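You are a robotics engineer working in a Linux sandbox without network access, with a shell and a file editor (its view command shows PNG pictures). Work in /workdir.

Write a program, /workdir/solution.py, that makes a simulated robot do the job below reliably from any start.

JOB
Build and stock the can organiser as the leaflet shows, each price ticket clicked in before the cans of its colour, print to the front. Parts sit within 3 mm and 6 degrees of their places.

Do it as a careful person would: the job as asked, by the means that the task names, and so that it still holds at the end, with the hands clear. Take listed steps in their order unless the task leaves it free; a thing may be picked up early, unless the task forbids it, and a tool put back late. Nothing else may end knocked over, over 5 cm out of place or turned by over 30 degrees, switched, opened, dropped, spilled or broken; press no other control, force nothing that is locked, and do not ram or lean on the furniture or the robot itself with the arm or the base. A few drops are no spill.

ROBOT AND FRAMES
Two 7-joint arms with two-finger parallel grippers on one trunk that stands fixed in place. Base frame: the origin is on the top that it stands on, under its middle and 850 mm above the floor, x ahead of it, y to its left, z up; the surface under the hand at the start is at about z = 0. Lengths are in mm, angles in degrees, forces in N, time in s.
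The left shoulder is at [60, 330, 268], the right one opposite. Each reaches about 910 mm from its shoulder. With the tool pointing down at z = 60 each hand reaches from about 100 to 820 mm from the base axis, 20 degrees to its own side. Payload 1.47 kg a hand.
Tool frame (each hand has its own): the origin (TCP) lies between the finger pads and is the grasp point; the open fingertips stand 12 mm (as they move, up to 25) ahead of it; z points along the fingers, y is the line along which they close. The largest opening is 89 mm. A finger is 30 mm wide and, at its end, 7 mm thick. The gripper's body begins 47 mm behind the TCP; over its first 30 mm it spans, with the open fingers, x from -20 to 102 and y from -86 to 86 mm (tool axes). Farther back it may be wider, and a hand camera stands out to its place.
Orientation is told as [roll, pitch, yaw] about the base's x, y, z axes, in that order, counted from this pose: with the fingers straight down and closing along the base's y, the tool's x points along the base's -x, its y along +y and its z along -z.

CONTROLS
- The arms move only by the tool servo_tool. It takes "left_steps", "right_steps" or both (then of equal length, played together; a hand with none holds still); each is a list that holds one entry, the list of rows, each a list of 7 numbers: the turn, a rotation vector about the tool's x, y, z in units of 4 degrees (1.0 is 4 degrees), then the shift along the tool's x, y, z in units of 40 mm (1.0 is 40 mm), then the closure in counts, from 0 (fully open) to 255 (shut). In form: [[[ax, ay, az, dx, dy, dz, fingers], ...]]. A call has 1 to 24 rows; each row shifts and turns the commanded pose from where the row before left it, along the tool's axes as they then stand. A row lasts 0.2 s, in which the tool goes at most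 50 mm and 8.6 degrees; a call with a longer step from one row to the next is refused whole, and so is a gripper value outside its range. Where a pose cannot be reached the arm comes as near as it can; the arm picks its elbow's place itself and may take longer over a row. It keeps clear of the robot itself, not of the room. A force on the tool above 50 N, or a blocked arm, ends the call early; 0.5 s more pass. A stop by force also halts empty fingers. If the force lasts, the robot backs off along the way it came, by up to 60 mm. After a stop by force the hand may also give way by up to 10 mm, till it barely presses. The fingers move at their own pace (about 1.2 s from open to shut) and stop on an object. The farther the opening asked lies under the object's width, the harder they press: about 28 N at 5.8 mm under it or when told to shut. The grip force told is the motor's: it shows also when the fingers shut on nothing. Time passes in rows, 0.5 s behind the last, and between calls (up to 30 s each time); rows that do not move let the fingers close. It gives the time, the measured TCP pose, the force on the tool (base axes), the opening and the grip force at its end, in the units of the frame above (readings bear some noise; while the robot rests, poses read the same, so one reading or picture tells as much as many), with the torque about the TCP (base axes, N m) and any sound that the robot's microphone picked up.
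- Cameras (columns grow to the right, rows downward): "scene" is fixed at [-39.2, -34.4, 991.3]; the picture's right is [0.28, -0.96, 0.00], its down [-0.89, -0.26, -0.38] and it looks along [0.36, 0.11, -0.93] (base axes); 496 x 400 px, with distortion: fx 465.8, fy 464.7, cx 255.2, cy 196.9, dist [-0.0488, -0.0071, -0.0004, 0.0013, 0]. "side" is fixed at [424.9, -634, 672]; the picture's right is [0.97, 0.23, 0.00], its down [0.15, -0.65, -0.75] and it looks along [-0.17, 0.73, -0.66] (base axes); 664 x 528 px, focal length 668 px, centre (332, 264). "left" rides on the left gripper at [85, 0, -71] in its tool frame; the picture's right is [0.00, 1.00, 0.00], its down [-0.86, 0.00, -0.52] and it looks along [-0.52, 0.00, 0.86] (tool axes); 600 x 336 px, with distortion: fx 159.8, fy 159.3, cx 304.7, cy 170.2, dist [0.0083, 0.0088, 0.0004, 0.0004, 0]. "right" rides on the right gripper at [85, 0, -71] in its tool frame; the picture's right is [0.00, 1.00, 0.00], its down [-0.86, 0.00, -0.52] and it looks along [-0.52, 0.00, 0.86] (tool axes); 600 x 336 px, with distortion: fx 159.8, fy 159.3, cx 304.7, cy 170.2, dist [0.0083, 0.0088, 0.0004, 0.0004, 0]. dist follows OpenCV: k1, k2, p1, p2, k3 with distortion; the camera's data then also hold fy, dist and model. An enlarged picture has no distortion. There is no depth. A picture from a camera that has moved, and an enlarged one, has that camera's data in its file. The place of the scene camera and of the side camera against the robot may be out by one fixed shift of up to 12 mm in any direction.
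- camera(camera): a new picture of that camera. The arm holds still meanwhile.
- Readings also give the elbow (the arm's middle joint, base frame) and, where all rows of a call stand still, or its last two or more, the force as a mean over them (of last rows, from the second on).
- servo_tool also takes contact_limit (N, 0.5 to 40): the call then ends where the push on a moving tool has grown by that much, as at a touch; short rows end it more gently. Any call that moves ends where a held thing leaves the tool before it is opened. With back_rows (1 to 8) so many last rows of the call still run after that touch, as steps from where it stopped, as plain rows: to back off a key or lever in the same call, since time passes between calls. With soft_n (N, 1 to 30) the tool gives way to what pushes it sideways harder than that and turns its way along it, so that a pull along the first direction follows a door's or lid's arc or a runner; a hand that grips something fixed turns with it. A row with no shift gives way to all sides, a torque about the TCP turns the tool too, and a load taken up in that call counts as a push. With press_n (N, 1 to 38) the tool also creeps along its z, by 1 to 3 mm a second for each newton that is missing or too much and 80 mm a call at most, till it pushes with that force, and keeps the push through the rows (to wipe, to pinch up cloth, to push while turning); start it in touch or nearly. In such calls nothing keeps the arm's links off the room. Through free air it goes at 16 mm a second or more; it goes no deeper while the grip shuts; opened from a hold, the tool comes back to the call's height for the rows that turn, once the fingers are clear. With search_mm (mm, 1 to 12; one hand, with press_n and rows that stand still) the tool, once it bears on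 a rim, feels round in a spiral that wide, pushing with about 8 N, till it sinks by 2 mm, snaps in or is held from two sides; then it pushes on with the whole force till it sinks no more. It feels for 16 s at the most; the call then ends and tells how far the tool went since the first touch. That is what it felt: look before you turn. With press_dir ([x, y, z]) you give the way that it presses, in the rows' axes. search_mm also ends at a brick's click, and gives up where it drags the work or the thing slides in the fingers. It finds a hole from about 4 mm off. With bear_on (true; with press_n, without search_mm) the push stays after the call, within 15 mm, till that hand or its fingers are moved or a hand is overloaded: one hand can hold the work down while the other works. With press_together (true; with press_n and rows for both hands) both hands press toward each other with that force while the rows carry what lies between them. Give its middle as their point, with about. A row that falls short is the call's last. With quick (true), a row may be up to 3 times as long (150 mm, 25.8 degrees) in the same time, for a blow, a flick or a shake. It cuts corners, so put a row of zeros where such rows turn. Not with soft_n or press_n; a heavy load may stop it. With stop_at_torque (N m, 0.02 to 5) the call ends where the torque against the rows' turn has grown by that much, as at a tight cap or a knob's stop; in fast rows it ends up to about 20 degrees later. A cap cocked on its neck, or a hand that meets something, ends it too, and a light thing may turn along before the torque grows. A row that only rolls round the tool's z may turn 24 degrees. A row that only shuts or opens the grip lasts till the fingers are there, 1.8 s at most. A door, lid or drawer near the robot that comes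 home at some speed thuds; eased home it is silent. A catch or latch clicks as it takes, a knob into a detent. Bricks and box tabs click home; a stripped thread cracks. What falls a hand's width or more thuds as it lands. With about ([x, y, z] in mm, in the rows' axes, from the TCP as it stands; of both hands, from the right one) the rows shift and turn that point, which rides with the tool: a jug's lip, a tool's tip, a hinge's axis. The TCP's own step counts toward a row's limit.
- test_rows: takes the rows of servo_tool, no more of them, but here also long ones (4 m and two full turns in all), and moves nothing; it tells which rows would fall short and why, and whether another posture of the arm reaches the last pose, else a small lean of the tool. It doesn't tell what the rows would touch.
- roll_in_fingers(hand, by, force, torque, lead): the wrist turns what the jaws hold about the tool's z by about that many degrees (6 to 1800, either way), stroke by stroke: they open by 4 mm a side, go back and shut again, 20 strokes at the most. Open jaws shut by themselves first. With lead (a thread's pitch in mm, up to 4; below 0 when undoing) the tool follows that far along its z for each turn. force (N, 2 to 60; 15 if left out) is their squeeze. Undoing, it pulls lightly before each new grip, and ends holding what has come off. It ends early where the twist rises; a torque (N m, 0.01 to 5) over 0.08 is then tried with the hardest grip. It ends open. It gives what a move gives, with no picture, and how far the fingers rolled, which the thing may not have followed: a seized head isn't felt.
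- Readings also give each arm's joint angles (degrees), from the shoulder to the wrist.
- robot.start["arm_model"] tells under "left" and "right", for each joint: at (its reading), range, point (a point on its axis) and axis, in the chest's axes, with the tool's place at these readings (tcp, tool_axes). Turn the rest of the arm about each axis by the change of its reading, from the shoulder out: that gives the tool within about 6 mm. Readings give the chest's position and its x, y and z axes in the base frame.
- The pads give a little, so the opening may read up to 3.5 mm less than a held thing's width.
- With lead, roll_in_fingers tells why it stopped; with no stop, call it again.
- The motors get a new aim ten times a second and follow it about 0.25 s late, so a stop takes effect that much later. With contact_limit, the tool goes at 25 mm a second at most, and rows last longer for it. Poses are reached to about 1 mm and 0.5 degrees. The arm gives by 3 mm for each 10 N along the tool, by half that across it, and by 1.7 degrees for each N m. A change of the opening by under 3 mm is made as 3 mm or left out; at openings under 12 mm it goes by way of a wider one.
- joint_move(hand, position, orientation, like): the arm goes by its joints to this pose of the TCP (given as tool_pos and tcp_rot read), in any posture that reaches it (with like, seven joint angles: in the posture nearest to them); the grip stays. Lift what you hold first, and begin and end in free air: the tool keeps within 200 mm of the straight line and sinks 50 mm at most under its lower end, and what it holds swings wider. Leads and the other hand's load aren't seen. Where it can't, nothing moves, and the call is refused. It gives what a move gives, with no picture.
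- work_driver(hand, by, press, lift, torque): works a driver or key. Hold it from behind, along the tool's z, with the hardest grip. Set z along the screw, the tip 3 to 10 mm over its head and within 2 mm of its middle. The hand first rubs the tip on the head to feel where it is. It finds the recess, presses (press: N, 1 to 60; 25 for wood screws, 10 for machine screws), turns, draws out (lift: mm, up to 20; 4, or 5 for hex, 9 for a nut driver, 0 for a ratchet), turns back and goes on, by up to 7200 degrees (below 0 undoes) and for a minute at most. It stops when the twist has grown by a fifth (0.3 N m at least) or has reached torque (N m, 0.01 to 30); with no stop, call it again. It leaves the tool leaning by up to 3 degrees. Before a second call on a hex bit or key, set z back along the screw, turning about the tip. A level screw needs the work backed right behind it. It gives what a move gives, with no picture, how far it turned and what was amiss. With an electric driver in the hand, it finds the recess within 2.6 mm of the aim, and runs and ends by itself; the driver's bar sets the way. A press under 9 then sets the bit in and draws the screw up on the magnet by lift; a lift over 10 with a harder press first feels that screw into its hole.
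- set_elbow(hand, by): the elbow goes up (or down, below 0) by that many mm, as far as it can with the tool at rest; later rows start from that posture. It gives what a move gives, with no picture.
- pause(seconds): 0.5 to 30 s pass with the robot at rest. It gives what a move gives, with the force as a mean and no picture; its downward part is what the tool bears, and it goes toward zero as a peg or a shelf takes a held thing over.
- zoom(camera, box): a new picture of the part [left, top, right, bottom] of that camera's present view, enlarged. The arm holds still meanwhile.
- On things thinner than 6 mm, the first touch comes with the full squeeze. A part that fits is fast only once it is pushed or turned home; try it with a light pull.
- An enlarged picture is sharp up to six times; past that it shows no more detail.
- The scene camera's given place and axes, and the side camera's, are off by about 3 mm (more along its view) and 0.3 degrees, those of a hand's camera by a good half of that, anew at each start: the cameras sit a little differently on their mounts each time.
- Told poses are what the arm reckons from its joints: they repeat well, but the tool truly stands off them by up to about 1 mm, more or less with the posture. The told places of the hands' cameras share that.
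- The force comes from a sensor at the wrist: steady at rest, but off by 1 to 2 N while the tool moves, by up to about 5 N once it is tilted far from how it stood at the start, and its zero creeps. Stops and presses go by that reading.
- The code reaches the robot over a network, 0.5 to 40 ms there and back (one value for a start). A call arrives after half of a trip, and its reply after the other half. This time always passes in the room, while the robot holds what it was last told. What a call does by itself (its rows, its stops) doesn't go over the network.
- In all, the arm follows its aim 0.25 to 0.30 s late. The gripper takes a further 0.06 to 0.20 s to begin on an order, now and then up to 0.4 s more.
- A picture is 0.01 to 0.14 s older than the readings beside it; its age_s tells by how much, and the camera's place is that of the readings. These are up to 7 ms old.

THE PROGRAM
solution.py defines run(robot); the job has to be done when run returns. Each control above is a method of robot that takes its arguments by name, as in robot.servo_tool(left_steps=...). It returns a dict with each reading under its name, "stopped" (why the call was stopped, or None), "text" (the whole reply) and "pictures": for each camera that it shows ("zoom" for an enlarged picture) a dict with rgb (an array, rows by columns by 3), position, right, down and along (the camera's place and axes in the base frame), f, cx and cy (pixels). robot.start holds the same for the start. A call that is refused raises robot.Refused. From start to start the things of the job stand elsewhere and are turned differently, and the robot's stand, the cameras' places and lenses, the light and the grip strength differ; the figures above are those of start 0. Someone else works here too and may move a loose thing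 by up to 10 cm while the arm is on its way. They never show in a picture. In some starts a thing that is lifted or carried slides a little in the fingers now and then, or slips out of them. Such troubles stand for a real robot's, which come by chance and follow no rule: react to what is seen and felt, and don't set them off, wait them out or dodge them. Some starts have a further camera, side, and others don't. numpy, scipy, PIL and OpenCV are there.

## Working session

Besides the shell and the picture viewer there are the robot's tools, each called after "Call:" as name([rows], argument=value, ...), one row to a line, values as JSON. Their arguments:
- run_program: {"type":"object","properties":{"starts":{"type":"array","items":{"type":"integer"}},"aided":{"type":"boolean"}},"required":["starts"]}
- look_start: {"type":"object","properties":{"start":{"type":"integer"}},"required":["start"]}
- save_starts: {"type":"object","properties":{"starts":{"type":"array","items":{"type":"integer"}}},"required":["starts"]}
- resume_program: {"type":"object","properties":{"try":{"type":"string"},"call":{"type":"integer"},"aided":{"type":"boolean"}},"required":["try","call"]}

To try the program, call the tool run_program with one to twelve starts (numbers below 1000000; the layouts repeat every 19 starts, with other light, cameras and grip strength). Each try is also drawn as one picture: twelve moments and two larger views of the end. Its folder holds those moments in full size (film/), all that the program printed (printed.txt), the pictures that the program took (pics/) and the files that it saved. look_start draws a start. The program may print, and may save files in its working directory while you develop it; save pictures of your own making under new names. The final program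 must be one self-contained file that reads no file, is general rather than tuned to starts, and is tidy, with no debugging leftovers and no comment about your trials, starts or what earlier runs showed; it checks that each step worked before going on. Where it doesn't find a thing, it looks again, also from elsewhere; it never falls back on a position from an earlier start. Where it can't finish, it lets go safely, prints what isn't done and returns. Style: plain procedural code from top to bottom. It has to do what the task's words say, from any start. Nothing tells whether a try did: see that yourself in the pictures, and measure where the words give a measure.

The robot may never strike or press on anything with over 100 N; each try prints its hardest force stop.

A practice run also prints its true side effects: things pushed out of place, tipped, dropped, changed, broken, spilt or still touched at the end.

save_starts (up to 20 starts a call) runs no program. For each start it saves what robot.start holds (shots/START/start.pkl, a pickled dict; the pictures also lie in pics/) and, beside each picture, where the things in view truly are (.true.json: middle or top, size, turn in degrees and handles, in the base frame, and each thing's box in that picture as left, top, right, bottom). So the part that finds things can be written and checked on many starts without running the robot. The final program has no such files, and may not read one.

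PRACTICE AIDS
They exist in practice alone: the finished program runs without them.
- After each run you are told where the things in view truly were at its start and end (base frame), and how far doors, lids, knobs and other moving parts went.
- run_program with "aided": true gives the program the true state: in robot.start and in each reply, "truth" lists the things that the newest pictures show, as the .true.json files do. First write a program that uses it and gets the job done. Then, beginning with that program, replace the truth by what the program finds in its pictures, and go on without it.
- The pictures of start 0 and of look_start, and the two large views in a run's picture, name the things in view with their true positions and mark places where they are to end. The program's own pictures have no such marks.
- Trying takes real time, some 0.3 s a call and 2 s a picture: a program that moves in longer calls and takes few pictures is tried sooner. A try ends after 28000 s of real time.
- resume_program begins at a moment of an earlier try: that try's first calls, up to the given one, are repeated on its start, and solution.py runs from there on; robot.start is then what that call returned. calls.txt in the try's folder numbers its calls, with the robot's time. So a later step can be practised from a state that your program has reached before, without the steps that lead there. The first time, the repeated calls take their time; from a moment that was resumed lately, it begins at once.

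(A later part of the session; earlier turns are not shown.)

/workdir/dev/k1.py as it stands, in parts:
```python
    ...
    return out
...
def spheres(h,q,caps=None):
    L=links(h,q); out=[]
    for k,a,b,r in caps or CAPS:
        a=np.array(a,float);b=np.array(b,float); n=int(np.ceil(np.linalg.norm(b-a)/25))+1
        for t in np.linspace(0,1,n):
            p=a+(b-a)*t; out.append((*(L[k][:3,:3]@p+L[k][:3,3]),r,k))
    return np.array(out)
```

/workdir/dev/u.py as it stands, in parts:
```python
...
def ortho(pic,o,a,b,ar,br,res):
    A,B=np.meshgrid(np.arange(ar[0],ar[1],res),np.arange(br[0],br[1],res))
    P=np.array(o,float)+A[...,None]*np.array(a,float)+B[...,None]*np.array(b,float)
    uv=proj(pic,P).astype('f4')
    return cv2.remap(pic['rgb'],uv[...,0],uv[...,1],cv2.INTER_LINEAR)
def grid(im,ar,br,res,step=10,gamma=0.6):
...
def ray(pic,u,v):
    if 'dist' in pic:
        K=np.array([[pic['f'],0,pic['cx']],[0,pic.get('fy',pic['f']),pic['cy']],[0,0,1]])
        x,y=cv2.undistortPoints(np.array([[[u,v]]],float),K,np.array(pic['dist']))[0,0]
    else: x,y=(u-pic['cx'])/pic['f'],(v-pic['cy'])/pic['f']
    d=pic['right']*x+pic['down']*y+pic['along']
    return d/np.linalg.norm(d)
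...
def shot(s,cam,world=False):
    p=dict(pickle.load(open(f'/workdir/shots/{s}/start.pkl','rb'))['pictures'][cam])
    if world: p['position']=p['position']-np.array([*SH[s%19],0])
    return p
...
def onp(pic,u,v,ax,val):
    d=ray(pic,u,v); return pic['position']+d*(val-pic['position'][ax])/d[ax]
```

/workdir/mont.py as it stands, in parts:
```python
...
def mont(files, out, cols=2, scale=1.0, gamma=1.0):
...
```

View /workdir/v/a.png

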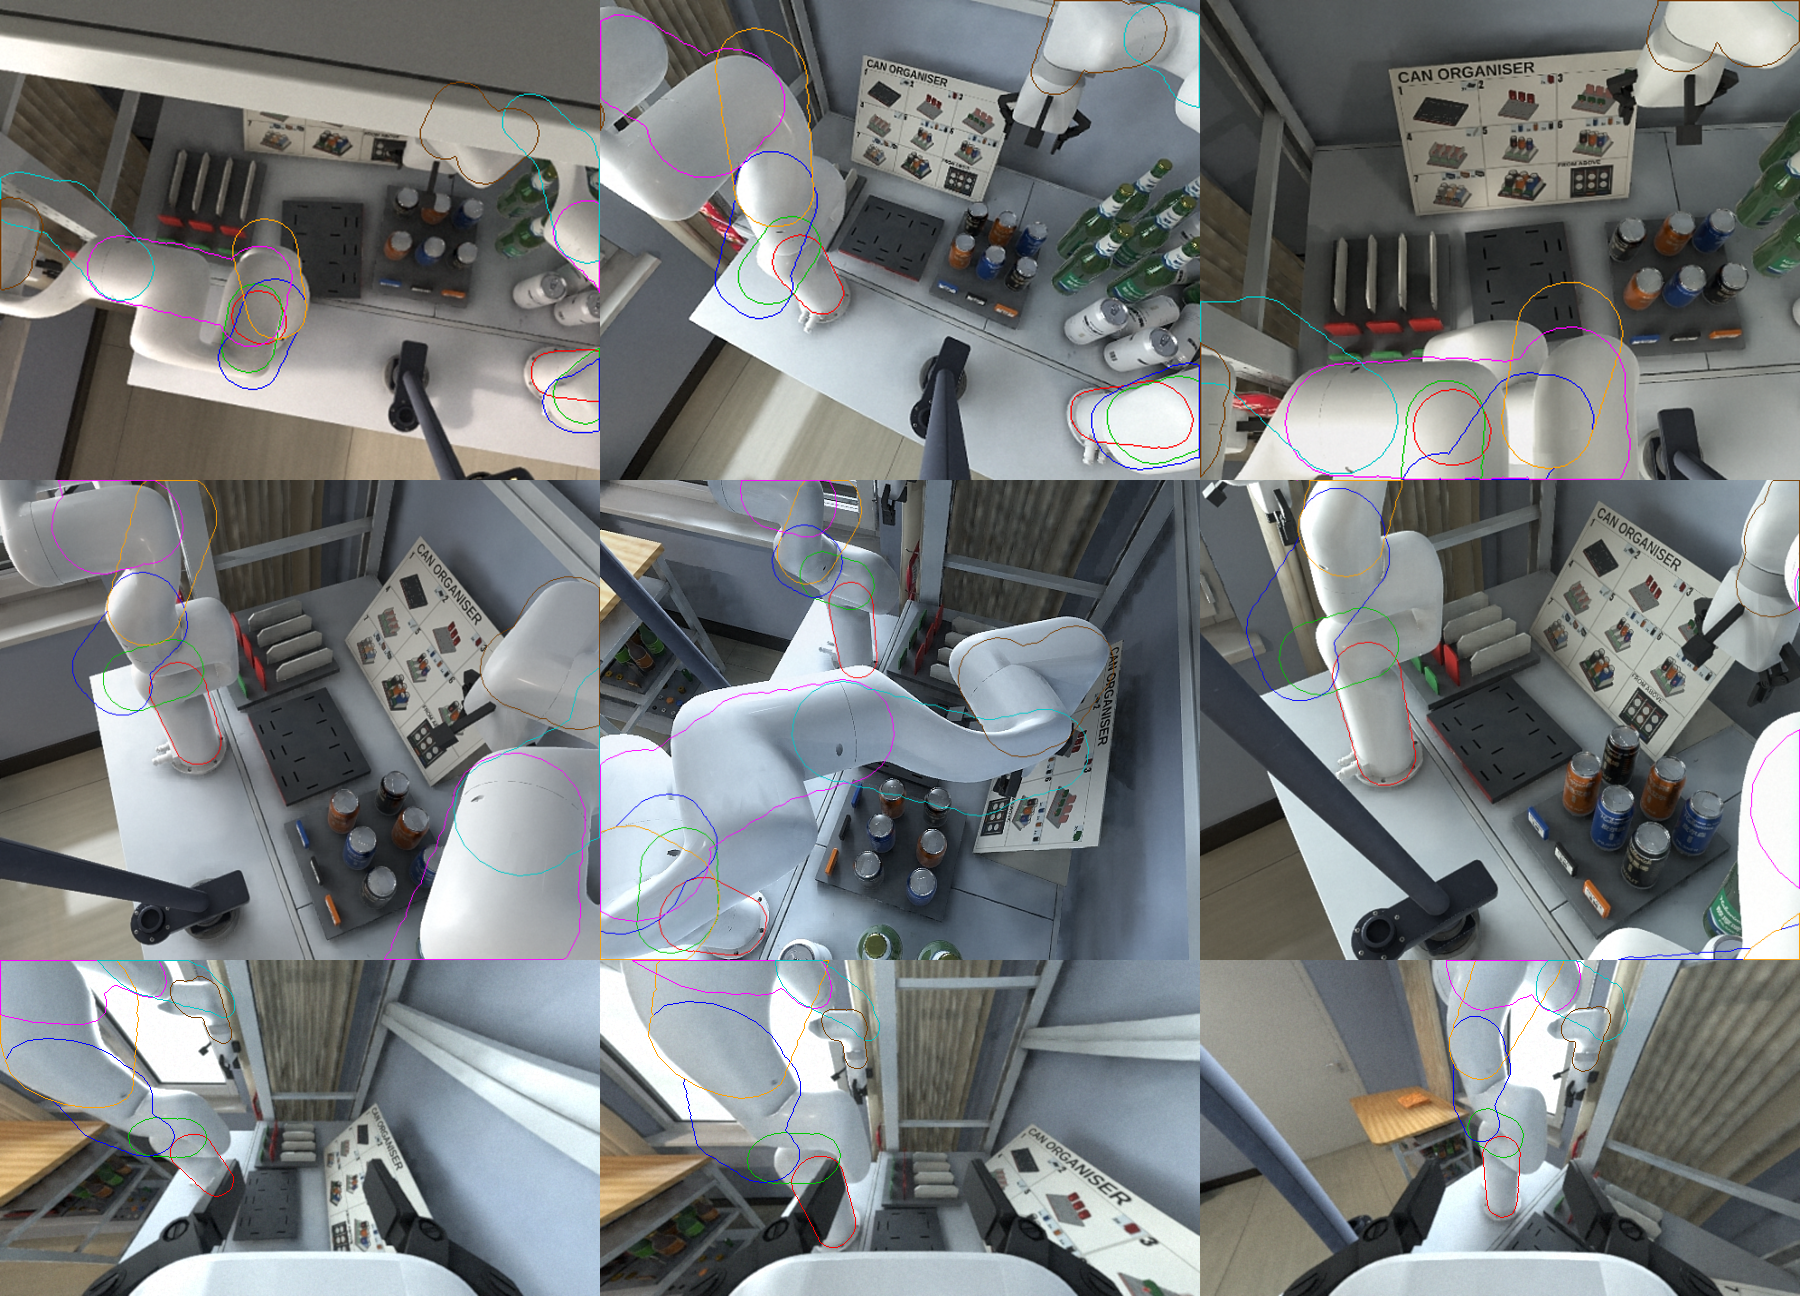

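```bash
cd /workdir; python3 - <<'EOF'
import re
s=open('dev/k1.py').read()
i=s.index('CAPS=['); j=s.index('def spheres')
s=s[:i]+'''CAPS=[(0,(0,0,-250),(0,0,-100),50),
(1,(0,0,-100),(0,0,0),50),(1,(0,10,0),(0,-50,0),50),
(2,(0,-85,0),(0,-85,90),52),(2,(0,-85,100),(0,0,130),50),(2,(0,0,130),(0,0,200),48),
(3,(0,0,200),(52,0,293),48),(3,(52,0,293),(52,30,293),48),
(4,(52,75,293),(-15,70,350),48),(4,(-25,70,360),(-25,0,370),46),(4,(-25,0,370),(-25,0,470),46),
(5,(-25,0,470),(-25,55,560),40),(5,(-25,55,560),(-25,70,635),34),
(6,(-25,40,635),(-25,-10,635),40),(6,(-25,0,635),(-101,0,640),42),(6,(-101,0,630),(-101,0,730),42)]
'''+s[j:]
open('dev/k1.py','w').write(s)
EOF
python3 dev/ov.py; python3 -c "
from PIL import Image
i=Image.open('/workdir/v/a.png'); i.resize((1500,1080),Image.LANCZOS).save('/workdir/v/a.png')"
```

```text
(no output)
```

View /workdir/v/a.png

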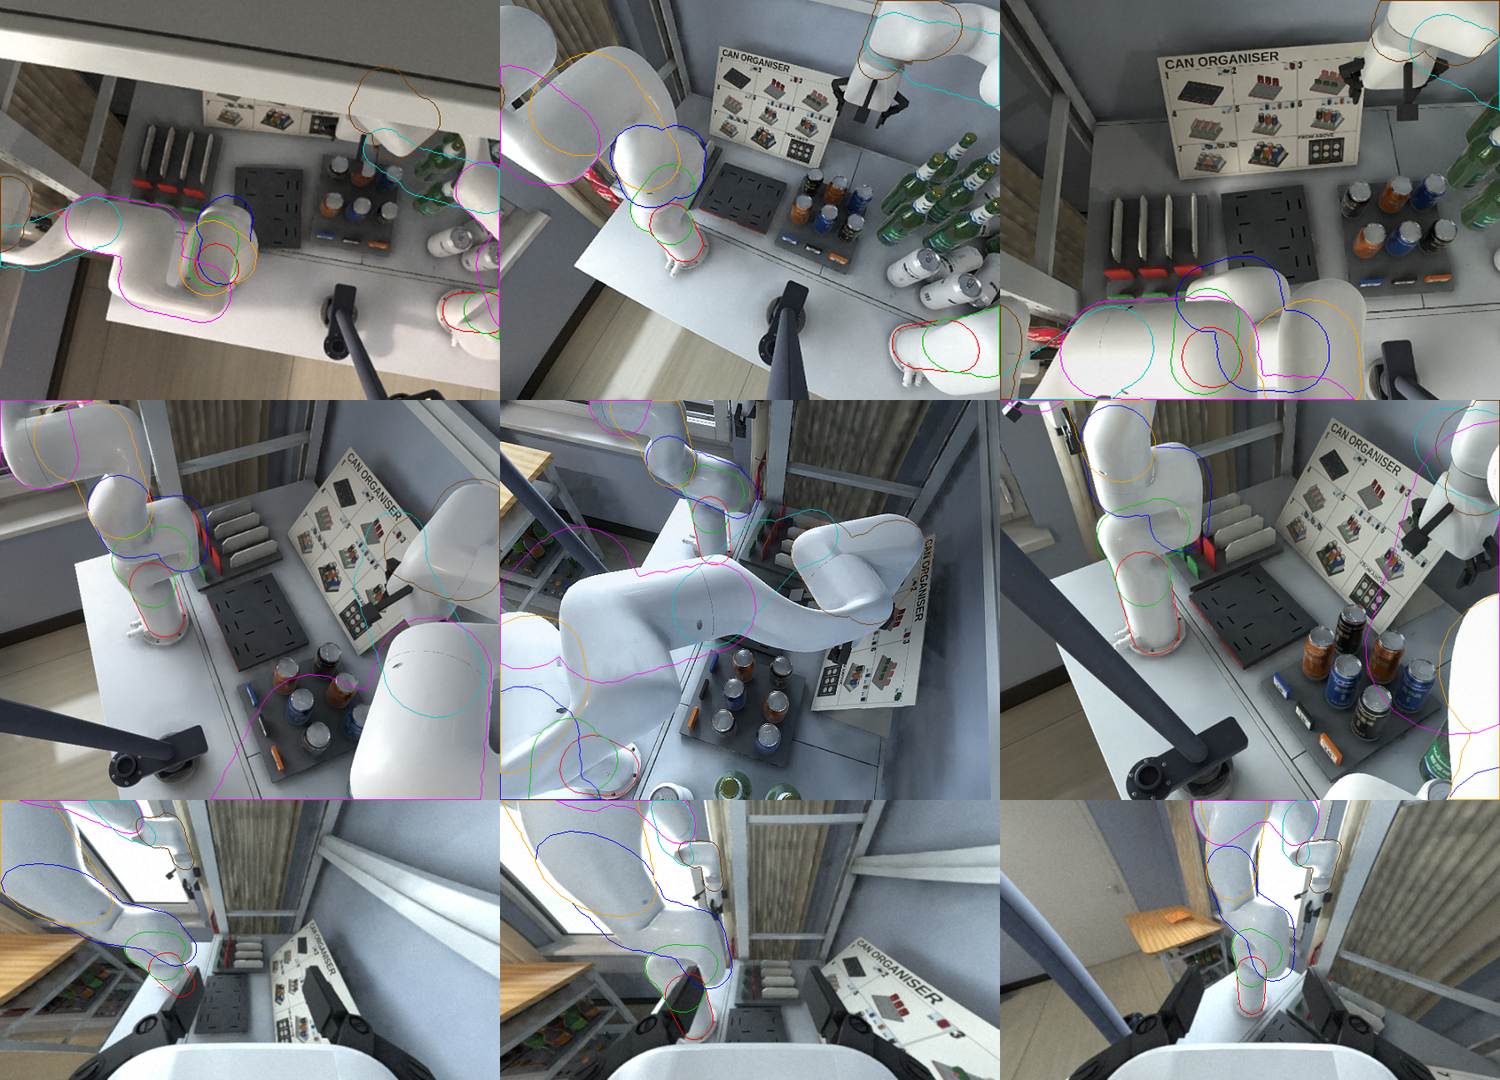

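```bash
cd /workdir; python3 - <<'EOF'
import sys; sys.path[:0]=['dev','.']
from u import *; from mont import mont
np.set_printoptions(precision=0,suppress=True)
def line(obs):
    A=[];b=[]
    for pic,p,q in obs:
        n=np.cross(ray(pic,*p),ray(pic,*q)); n/=np.linalg.norm(n); A.append(n); b.append(n@pic['position'])
    return np.array(A),np.array(b)
A,b=line([(shot(0,'side'),(143,222),(15,0)),(shot(12,'side'),(300,425),(32,0)),(shot(4,'side'),(279,463),(0,189)),(shot(3,'side'),(228,463),(0,405))])
for z in (100,300,500): print(z,np.linalg.lstsq(A[:,:2],b-A[:,2]*z,rcond=None)[:2])
s0=shot(0,'side'); s4=shot(4,'scene'); s10=shot(10,'scene')
# beam lower edge
for s,uv in ((4,((0,135),(495,83))),(13,((0,48),(495,125)))):
    p=shot(s,'scene',True); print(s,[onp(p,*x,0,160) for x in uv],[onp(p,*x,0,222) for x in uv])
ims=[]
a=np.radians(62)
for s in range(19):
    p=shot(s,'scene',True)
    ar=(-300,200); br=(-120,30); res=1.4
    ims.append(grid(ortho(p,[465,0,0],[0,-1,0],[-np.cos(a),0,-np.sin(a)],ar,br,res),ar,br,res,50,0.75))
mont(ims,'v/a.png',4)
EOF
```

```text
100 (array([12., -4.]), array([370.]))
300 (array([-43.,  -5.]), array([164.]))
500 (array([-97.,  -6.]), array([82.]))
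4 [array([ 160.,  287., 1014.]), array([ 160., -136.,  993.])] [array([222., 387., 805.]), array([ 222., -251.,  775.])]
13 [array([ 160.,  273., 1024.]), array([ 160., -152., 1037.])] [array([222., 366., 880.]), array([ 222., -211.,  897.])]
```

View /workdir/v/a.png

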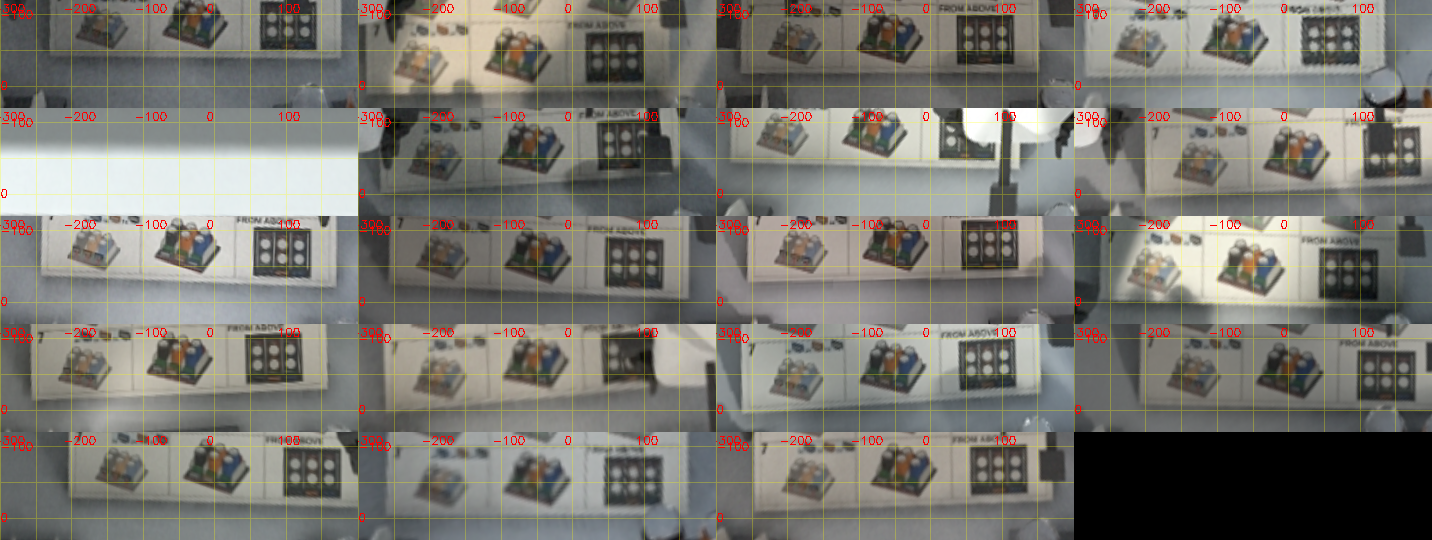

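```bash
cd /workdir; ls; ls dev runs; cat dev/u.py; cat dev/h0.py dev/h1.py; cat dev/k0.py dev/k1.py; cat mont.py
```

```text
dev
mont.py
pics
runs
shots
solution.py
start0
v
dev:
h0.py
h1.py
k0.py
k1.py
ov.py
u.py

runs:
002_start0
003_start0
004_start0
005_start0
006_start0
007_start0
008_start4
import numpy as np, json, cv2
from PIL import Image
def load(f):
    f=f.replace('.png','')
    d=json.load(open(f+'.json'))
    d={k:(np.array(v,float) if isinstance(v,list) else v) for k,v in d.items()}
    d['rgb']=np.asarray(Image.open(f+'.png').convert('RGB'))
    return d
def proj(pic,P):
    d=np.asarray(P,float)-pic['position']
    z=d@pic['along']; x=d@pic['right']/z; y=d@pic['down']/z
    if 'dist' in pic:
        k1,k2,p1,p2,k3=pic['dist']; r2=x*x+y*y; s=1+k1*r2+k2*r2*r2+k3*r2**3
        x,y=x*s+2*p1*x*y+p2*(r2+2*x*x), y*s+p1*(r2+2*y*y)+2*p2*x*y
    return np.stack([x*pic['f']+pic['cx'], y*pic.get('fy',pic['f'])+pic['cy']],-1)
def ortho(pic,o,a,b,ar,br,res):
    A,B=np.meshgrid(np.arange(ar[0],ar[1],res),np.arange(br[0],br[1],res))
    P=np.array(o,float)+A[...,None]*np.array(a,float)+B[...,None]*np.array(b,float)
    uv=proj(pic,P).astype('f4')
    return cv2.remap(pic['rgb'],uv[...,0],uv[...,1],cv2.INTER_LINEAR)
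def grid(im,ar,br,res,step=10,gamma=0.6):
    im=(255*(im/255.)**gamma).astype('u1').copy(); ov=im.copy()
    for v in range(int(np.ceil(ar[0]/step))*step,int(ar[1]),step):
        x=int(round((v-ar[0])/res)); cv2.line(ov,(x,0),(x,im.shape[0]),(255,255,0),1)
    for v in range(int(np.ceil(br[0]/step))*step,int(br[1]),step):
        y=int(round((v-br[0])/res)); cv2.line(ov,(0,y),(im.shape[1],y),(255,255,0),1)
    im=cv2.addWeighted(im,0.72,ov,0.28,0)
    for v in range(int(np.ceil(ar[0]/step))*step,int(ar[1]),step):
        if v%(2*step)==0: cv2.putText(im,str(v),(int((v-ar[0])/res)-8,12),0,0.38,(255,0,0),1)
    for v in range(int(np.ceil(br[0]/step))*step,int(br[1]),step):
        if v%(2*step)==0: cv2.putText(im,str(v),(0,int((v-br[0])/res)+4),0,0.38,(255,0,0),1)
    return im
def ray(pic,u,v):
    if 'dist' in pic:
        K=np.array([[pic['f'],0,pic['cx']],[0,pic.get('fy',pic['f']),pic['cy']],[0,0,1]])
        x,y=cv2.undistortPoints(np.array([[[u,v]]],float),K,np.array(pic['dist']))[0,0]
    else: x,y=(u-pic['cx'])/pic['f'],(v-pic['cy'])/pic['f']
    d=pic['right']*x+pic['down']*y+pic['along']
    return d/np.linalg.norm(d)
def onz(pic,u,v,z):
    d=ray(pic,u,v); return pic['position']+d*(z-pic['position'][2])/d[2]
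SH={0:(0,0),1:(0,0),2:(0,0),3:(0,200),4:(0,200),5:(50,50),6:(50,200),7:(0,50),8:(0,200),9:(0,100),10:(0,150),11:(50,50),12:(0,150),13:(0,200),14:(0,50),15:(50,200),16:(0,200),17:(0,200),18:(0,0)}
import pickle
def shot(s,cam,world=False):
    p=dict(pickle.load(open(f'/workdir/shots/{s}/start.pkl','rb'))['pictures'][cam])
    if world: p['position']=p['position']-np.array([*SH[s%19],0])
    return p
def tri(obs):
    A=np.zeros((3,3));b=np.zeros(3)
    for pic,u,v in obs:
        d=ray(pic,u,v); M=np.eye(3)-np.outer(d,d); A+=M; b+=M@pic['position']
    return np.linalg.solve(A,b)
def onp(pic,u,v,ax,val):
    d=ray(pic,u,v); return pic['position']+d*(val-pic['position'][ax])/d[ax]
import numpy as np, time, os
from scipy.spatial.transform import Rotation as Rot
R0=np.diag([-1.,1,-1])
S={}
def rpy(r): return Rot.from_euler('xyz',r,degrees=True).as_matrix()@R0
def upd(r):
    for k,v in r.items():
        if k.startswith(('left_','right_')) or k=='t': S[k]=v
    return r
def pose(h): return np.array(S[h+'_tool_pos'],float), rpy(S[h+'_tcp_rot'])
def rows_to(p,R,p1,R1,g,step=45,turn=8):
    rv=Rot.from_matrix(R.T@R1).as_rotvec()
    n=int(max(1,np.ceil(np.linalg.norm(p1-p)/step),np.ceil(np.degrees(np.linalg.norm(rv))/turn)))
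    out=[]
    for i in range(n):
        Ri=R@Rot.from_rotvec(rv*i/n).as_matrix()
        out.append([*map(float,np.degrees(rv)/n/4),*map(float,Ri.T@(p1-p)/n/40),g])
    return out
def go(robot,h,p1,r1,g=0,step=45,turn=8,**kw):
    p,R=pose(h); R1=rpy(r1) if np.shape(r1)==(3,) else r1
    rows=rows_to(p,R,np.array(p1,float),R1,g,step,turn)
    for i in range(0,len(rows),24):
        t=time.time()
        r=upd(robot.servo_tool(**{h+'_steps':[rows[i:i+24]]},**kw))
        print(h,p1,r1 if np.shape(r1)==(3,) else '','->',r[h+'_tool_pos'],r[h+'_tcp_rot'],r[h+'_joint angles'],'F',r[h+'_contact_force'],'gap',r[h+'_finger_gap'],r[h+'_finger_force'],r['stopped'],'t',r['t'],'real %.1f'%(time.time()-t),list(r['pictures']))
        if r['stopped']: break
    return r
def proj(pic,P):
    d=np.atleast_2d(P)-pic['position']
    z=d@pic['along']
    return np.c_[d@pic['right']/z*pic['f']+pic['cx'], d@pic['down']/z*pic.get('fy',pic['f'])+pic['cy']]
def zoom_at(robot,cam,pic,P,half):
    u,v=proj(pic,P)[0]
    H,W=pic['rgb'].shape[:2]
    hw=half; hh=half*H/W
    u=np.clip(u,hw,W-hw); v=np.clip(v,hh,H-hh)
    t=time.time()
    r=robot.zoom(camera=cam,box=[int(u-hw),int(v-hh),int(u+hw),int(v+hh)])
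    print('zoom',cam,r['text'],r['pictures']['zoom']['rgb'].shape,'real %.1f'%(time.time()-t))
    return r['pictures']['zoom']
CMD={}
def sync(h): CMD[h]=pose(h)
def mv(robot,h,p1,R1,g,step=45,turn=8,quiet=True,**kw):
    p,R=CMD[h]; R1=rpy(R1) if np.shape(R1)==(3,) else R1; p1=np.array(p1,float)
    rows=rows_to(p,R,p1,R1,g,step,turn)
    for i in range(0,len(rows),24):
        r=upd(robot.servo_tool(**{h+'_steps':[rows[i:i+24]]},**kw))
        if r['stopped']: print('STOP',r['stopped']); break
    CMD[h]=(p1,R1)
    if not quiet or np.linalg.norm(pose(h)[0]-p1)>1.5: show(h,r,'mv %s'%p1)
    return r
STD=('stopped','text','t','chest position','chest axes','pictures','truth')
def show(h,r,tag=''):
    print(tag,S['t'],S[h+'_tool_pos'],S[h+'_tcp_rot'],'F',S[h+'_contact_force'],'T',S[h+'_wrist_torque'],'gap',S[h+'_finger_gap'],r['stopped'],{k:v for k,v in r.items() if k not in STD and not k.startswith(('left_','right_')) and 'allow' not in k})
def grip(robot,h,g): return upd(robot.servo_tool(**{h+'_steps':[[[0,0,0,0,0,0,g]]]}))
def jm(robot,h,p,R,like=None):
    if np.shape(R)==(3,): R=rpy(R)
    o=Rot.from_matrix(R@R0.T).as_euler('xyz',degrees=True)
    t=time.time()
    kw={} if like is None else {'like':[float(v) for v in like]}
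    try:
        r=upd(robot.joint_move(hand=h,position=list(map(float,p)),orientation=list(map(float,o)),**kw))
        print('jm',h,p,np.round(o,1),'->',r[h+'_tool_pos'],r[h+'_tcp_rot'],r[h+'_joint angles'],r['stopped'],r['t'],'real %.1f'%(time.time()-t),{k:v for k,v in r.items() if k not in STD and not k.startswith(('left_','right_')) and 'allow' not in k})
        CMD[h]=(np.array(p,float),R)
    except robot.Refused as e: print('refused',e)
def look(d,up=(0,0,1)):
    d=np.array(d,float); d/=np.linalg.norm(d); u=np.array(up,float); u=u-d*(u@d); u/=np.linalg.norm(u)
    x=-0.518*d+0.855*u; z=0.855*d+0.518*u
    return np.c_[x,np.cross(z,x),z]/np.linalg.norm(x)
import numpy as np
from scipy.spatial.transform import Rotation as Rot
def chain(m,chest,q):
    T=np.eye(4); out=[]
    for p,a,d in zip(m['point'],m['axis'],np.array(q)-m['at']):
        a=np.array(a)/np.linalg.norm(a); p=np.array(p)+chest
        R=Rot.from_rotvec(a*np.radians(d)).as_matrix(); M=np.eye(4); M[:3,:3]=R; M[:3,3]=p-R@p
        T=T@M; out.append((T[:3,:3]@p+T[:3,3],T[:3,:3]@a,T.copy()))
    return out,T[:3,:3]@(np.array(m['tcp'])+chest)+T[:3,3],T[:3,:3]@np.array(m['tool_axes']).T
import numpy as np
from scipy.spatial.transform import Rotation as Rot
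PT=np.array([[0,0,0],[0,0,0],[0,0,293],[52.5,0,293],[-25,0,635.5],[-25,0,635.5],[-101,0,732.5]])
def links(h,q):
    s=1 if h=='right' else -1
    T=np.eye(4); T[:3,3]=[60,-330*s,268]; out=[T]
    for i in range(7):
        a=np.array([0,0,s]) if i%2==0 else np.array([0,1,0])
        R=Rot.from_rotvec(a*np.radians(q[i])).as_matrix(); M=np.eye(4); M[:3,:3]=R; M[:3,3]=PT[i]-R@PT[i]
        T=T@M; out.append(T)
    return out
CAPS=[(0,(0,0,-250),(0,0,-100),50),
(1,(0,0,-100),(0,0,0),50),(1,(0,10,0),(0,-50,0),50),
(2,(0,-85,0),(0,-85,90),52),(2,(0,-85,100),(0,0,130),50),(2,(0,0,130),(0,0,200),48),
(3,(0,0,200),(52,0,293),48),(3,(52,0,293),(52,30,293),48),
(4,(52,75,293),(-15,70,350),48),(4,(-25,70,360),(-25,0,370),46),(4,(-25,0,370),(-25,0,470),46),
(5,(-25,0,470),(-25,55,560),40),(5,(-25,55,560),(-25,70,635),34),
(6,(-25,40,635),(-25,-10,635),40),(6,(-25,0,635),(-101,0,640),42),(6,(-101,0,630),(-101,0,730),42)]
def spheres(h,q,caps=None):
    L=links(h,q); out=[]
    for k,a,b,r in caps or CAPS:
        a=np.array(a,float);b=np.array(b,float); n=int(np.ceil(np.linalg.norm(b-a)/25))+1
        for t in np.linspace(0,1,n):
            p=a+(b-a)*t; out.append((*(L[k][:3,:3]@p+L[k][:3,3]),r,k))
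    return np.array(out)
import sys
from PIL import Image
def mont(files, out, cols=2, scale=1.0, gamma=1.0):
    import numpy as np
    ims=[Image.open(f).convert('RGB') if isinstance(f,str) else Image.fromarray(f) for f in files]
    ims=[i.resize((int(i.width*scale),int(i.height*scale)),Image.LANCZOS) for i in ims]
    w=max(i.width for i in ims);h=max(i.height for i in ims)
    rows=(len(ims)+cols-1)//cols
    M=Image.new('RGB',(w*cols,h*rows))
    for k,i in enumerate(ims): M.paste(i,((k%cols)*w,(k//cols)*h))
    if gamma!=1.0:
        M=Image.fromarray((255*(np.asarray(M)/255.)**gamma).astype('uint8'))
    M.save(out)
if __name__=='__main__':
    mont(sys.argv[5:], sys.argv[1], int(sys.argv[2]), float(sys.argv[3]), float(sys.argv[4]))
```

View /workdir/start0/pics/000_scene.png

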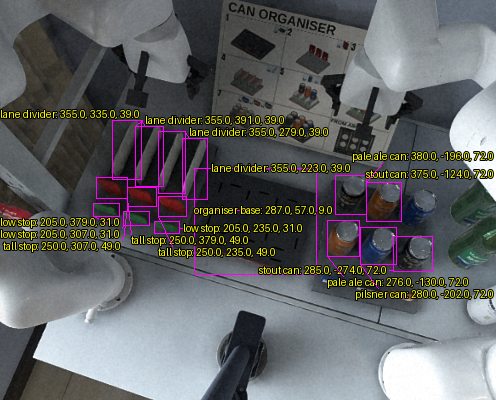

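```bash
cd /workdir; ls v | head -100; for d in runs/*; do echo $d; ls $d/pics | grep png | tr '\n' ' '; echo; done; cat shots/0/pics/*scene*true.json | head -c 2500
```

```text
a.png
b.png
runs/002_start0
000_left.png 000_right.png 000_scene.png 000_side.png 001_zoom.png 002_zoom.png 003_zoom.png 004_zoom.png 005_zoom.png 006_zoom.png 007_zoom.png 008_zoom.png 
runs/003_start0
000_left.png 000_right.png 000_scene.png 000_side.png 003_right.png 004_zoom.png 005_zoom.png 006_zoom.png 007_zoom.png 008_zoom.png 012_right.png 013_zoom.png 016_left.png 017_zoom.png 018_side.png 019_zoom.png 020_zoom.png 021_scene.png 022_zoom.png 023_zoom.png 
runs/004_start0
000_left.png 000_right.png 000_scene.png 000_side.png 006_left.png 007_zoom.png 008_zoom.png 012_left.png 013_zoom.png 014_zoom.png 017_left.png 018_zoom.png 019_zoom.png 022_left.png 023_zoom.png 024_zoom.png 028_left.png 029_zoom.png 030_zoom.png 
runs/005_start0
000_left.png 000_right.png 000_scene.png 000_side.png 002_right.png 003_zoom.png 004_zoom.png 005_zoom.png 006_zoom.png 010_left.png 020_left.png 021_zoom.png 022_side.png 023_zoom.png 025_right.png 026_zoom.png 
runs/006_start0
000_left.png 000_right.png 000_scene.png 000_side.png 
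runs/007_start0
000_left.png 000_right.png 000_scene.png 000_side.png 004_left.png 005_zoom.png 012_left.png 013_zoom.png 027_left.png 028_zoom.png 035_left.png 036_zoom.png 050_left.png 051_zoom.png 058_left.png 059_zoom.png 073_left.png 074_zoom.png 081_left.png 082_zoom.png 095_left.png 096_zoom.png 103_left.png 104_zoom.png 117_left.png 118_zoom.png 125_left.png 126_zoom.png 136_side.png 137_zoom.png 
runs/008_start4
000_left.png 000_right.png 000_scene.png 000_side.png 004_right.png 006_right.png 008_right.png 010_right.png 013_right.png 015_right.png 016_side.png 017_left.png 
{"time_s": 0.0, "things": [{"name": "organiser base", "centre": [287.0, 57.0, 9.0], "size": [226.0, 190.0, 18.0], "yaw": -89.0, "tilt": 0, "foot_top_z": [0.0, 18.0], "box": [194, 168, 316, 274]}, {"name": "lane divider", "centre": [355.0, 391.0, 39.0], "size": [140.0, 4.0, 65.0], "yaw": 0.0, "tilt": 0, "foot_top_z": [6.0, 71.0], "box": [112, 120, 141, 179]}, {"name": "lane divider", "centre": [355.0, 335.0, 39.0], "size": [140.0, 4.0, 65.0], "yaw": 0.0, "tilt": 0, "foot_top_z": [6.0, 71.0], "box": [135, 126, 163, 186]}, {"name": "lane divider", "centre": [355.0, 279.0, 39.0], "size": [140.0, 4.0, 65.0], "yaw": 0.0, "tilt": 0, "foot_top_z": [6.0, 71.0], "box": [158, 131, 185, 193]}, {"name": "lane divider", "centre": [355.0, 223.0, 39.0], "size": [140.0, 4.0, 65.0], "yaw": 0.0, "tilt": 0, "foot_top_z": [6.0, 71.0], "box": [182, 138, 207, 199]}, {"name": "low stop", "centre": [205.0, 379.0, 31.0], "size": [52.0, 4.0, 50.0], "yaw": -90.0, "tilt": 0, "foot_top_z": [6.0, 56.0], "box": [93, 203, 119, 216]}, {"name": "low stop", "centre": [205.0, 307.0, 31.0], "size": [52.0, 4.0, 50.0], "yaw": -90.0, "tilt": 0, "foot_top_z": [6.0, 56.0], "box": [123, 211, 149, 225]}, {"name": "low stop", "centre": [205.0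, 235.0, 31.0], "size": [52.0, 4.0, 50.0], "yaw": -90.0, "tilt": 0, "foot_top_z": [6.0, 56.0], "box": [154, 221, 179, 233]}, {"name": "tall stop", "centre": [250.0, 379.0, 49.0], "size": [52.0, 4.0, 85.0], "yaw": -90.0, "tilt": 0, "foot_top_z": [6.0, 91.0], "box": [96, 177, 127, 198]}, {"name": "tall stop", "centre": [250.0, 307.0, 49.0], "size": [52.0, 4.0, 85.0], "yaw": -90.0, "tilt": 0, "foot_top_z": [6.0, 91.0], "box": [127, 187, 156, 206]}, {"name": "tall stop", "centre": [250.0, 235.0, 49.0], "size": [52.0, 4.0, 85.0], "yaw": -90.0, "tilt": 0, "foot_top_z": [6.0, 91.0], "box": [158, 196, 186, 216]}, {"name": "stout can", "centre": [285.0, -274.0, 72.0], "size": [53.0, 53.0, 111.0], "yaw": 4.0, "tilt": 0, "foot_top_z": [16.0, 127.0], "box": [393, 236, 432, 271]}, {"name": "stout can", "centre": [375.0, -124.0, 72.0], "size": [53.0, 53.0, 111.0], "yaw": -21.0, "tilt": 0, "foot_top_z": [16.0, 127.0], "box": [335, 175, 366, 214]}, {"name": "pale ale can", "centre": [276.0, -130.0, 72.0], "size": [53.0, 53.0, 111.0], "yaw": 29.0, "tilt": 0, "foot_top_z": [16.0, 127.0], "box": [327, 220, 359, 256]}, {"name": "pale ale can", "centre": [380.0, -196.0, 72.0], "size": [53.0, 53.0, 111.0], "yaw": 4.0, "tilt": 0, "foot_top_z": [16.0, 127.0], "box": [366, 182, 401, 221]}
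```

```bash
cd /workdir; python3 mont.py v/a.png 4 0.55 0.8 runs/002_start0/pics/00[1-8]_zoom.png; python3 mont.py v/b.png 3 0.7 0.7 runs/003_start0/pics/003_right.png runs/003_start0/pics/00[48]_zoom.png runs/003_start0/pics/012_right.png runs/003_start0/pics/013_zoom.png runs/003_start0/pics/016_left.png
```

```text
(no output)
```

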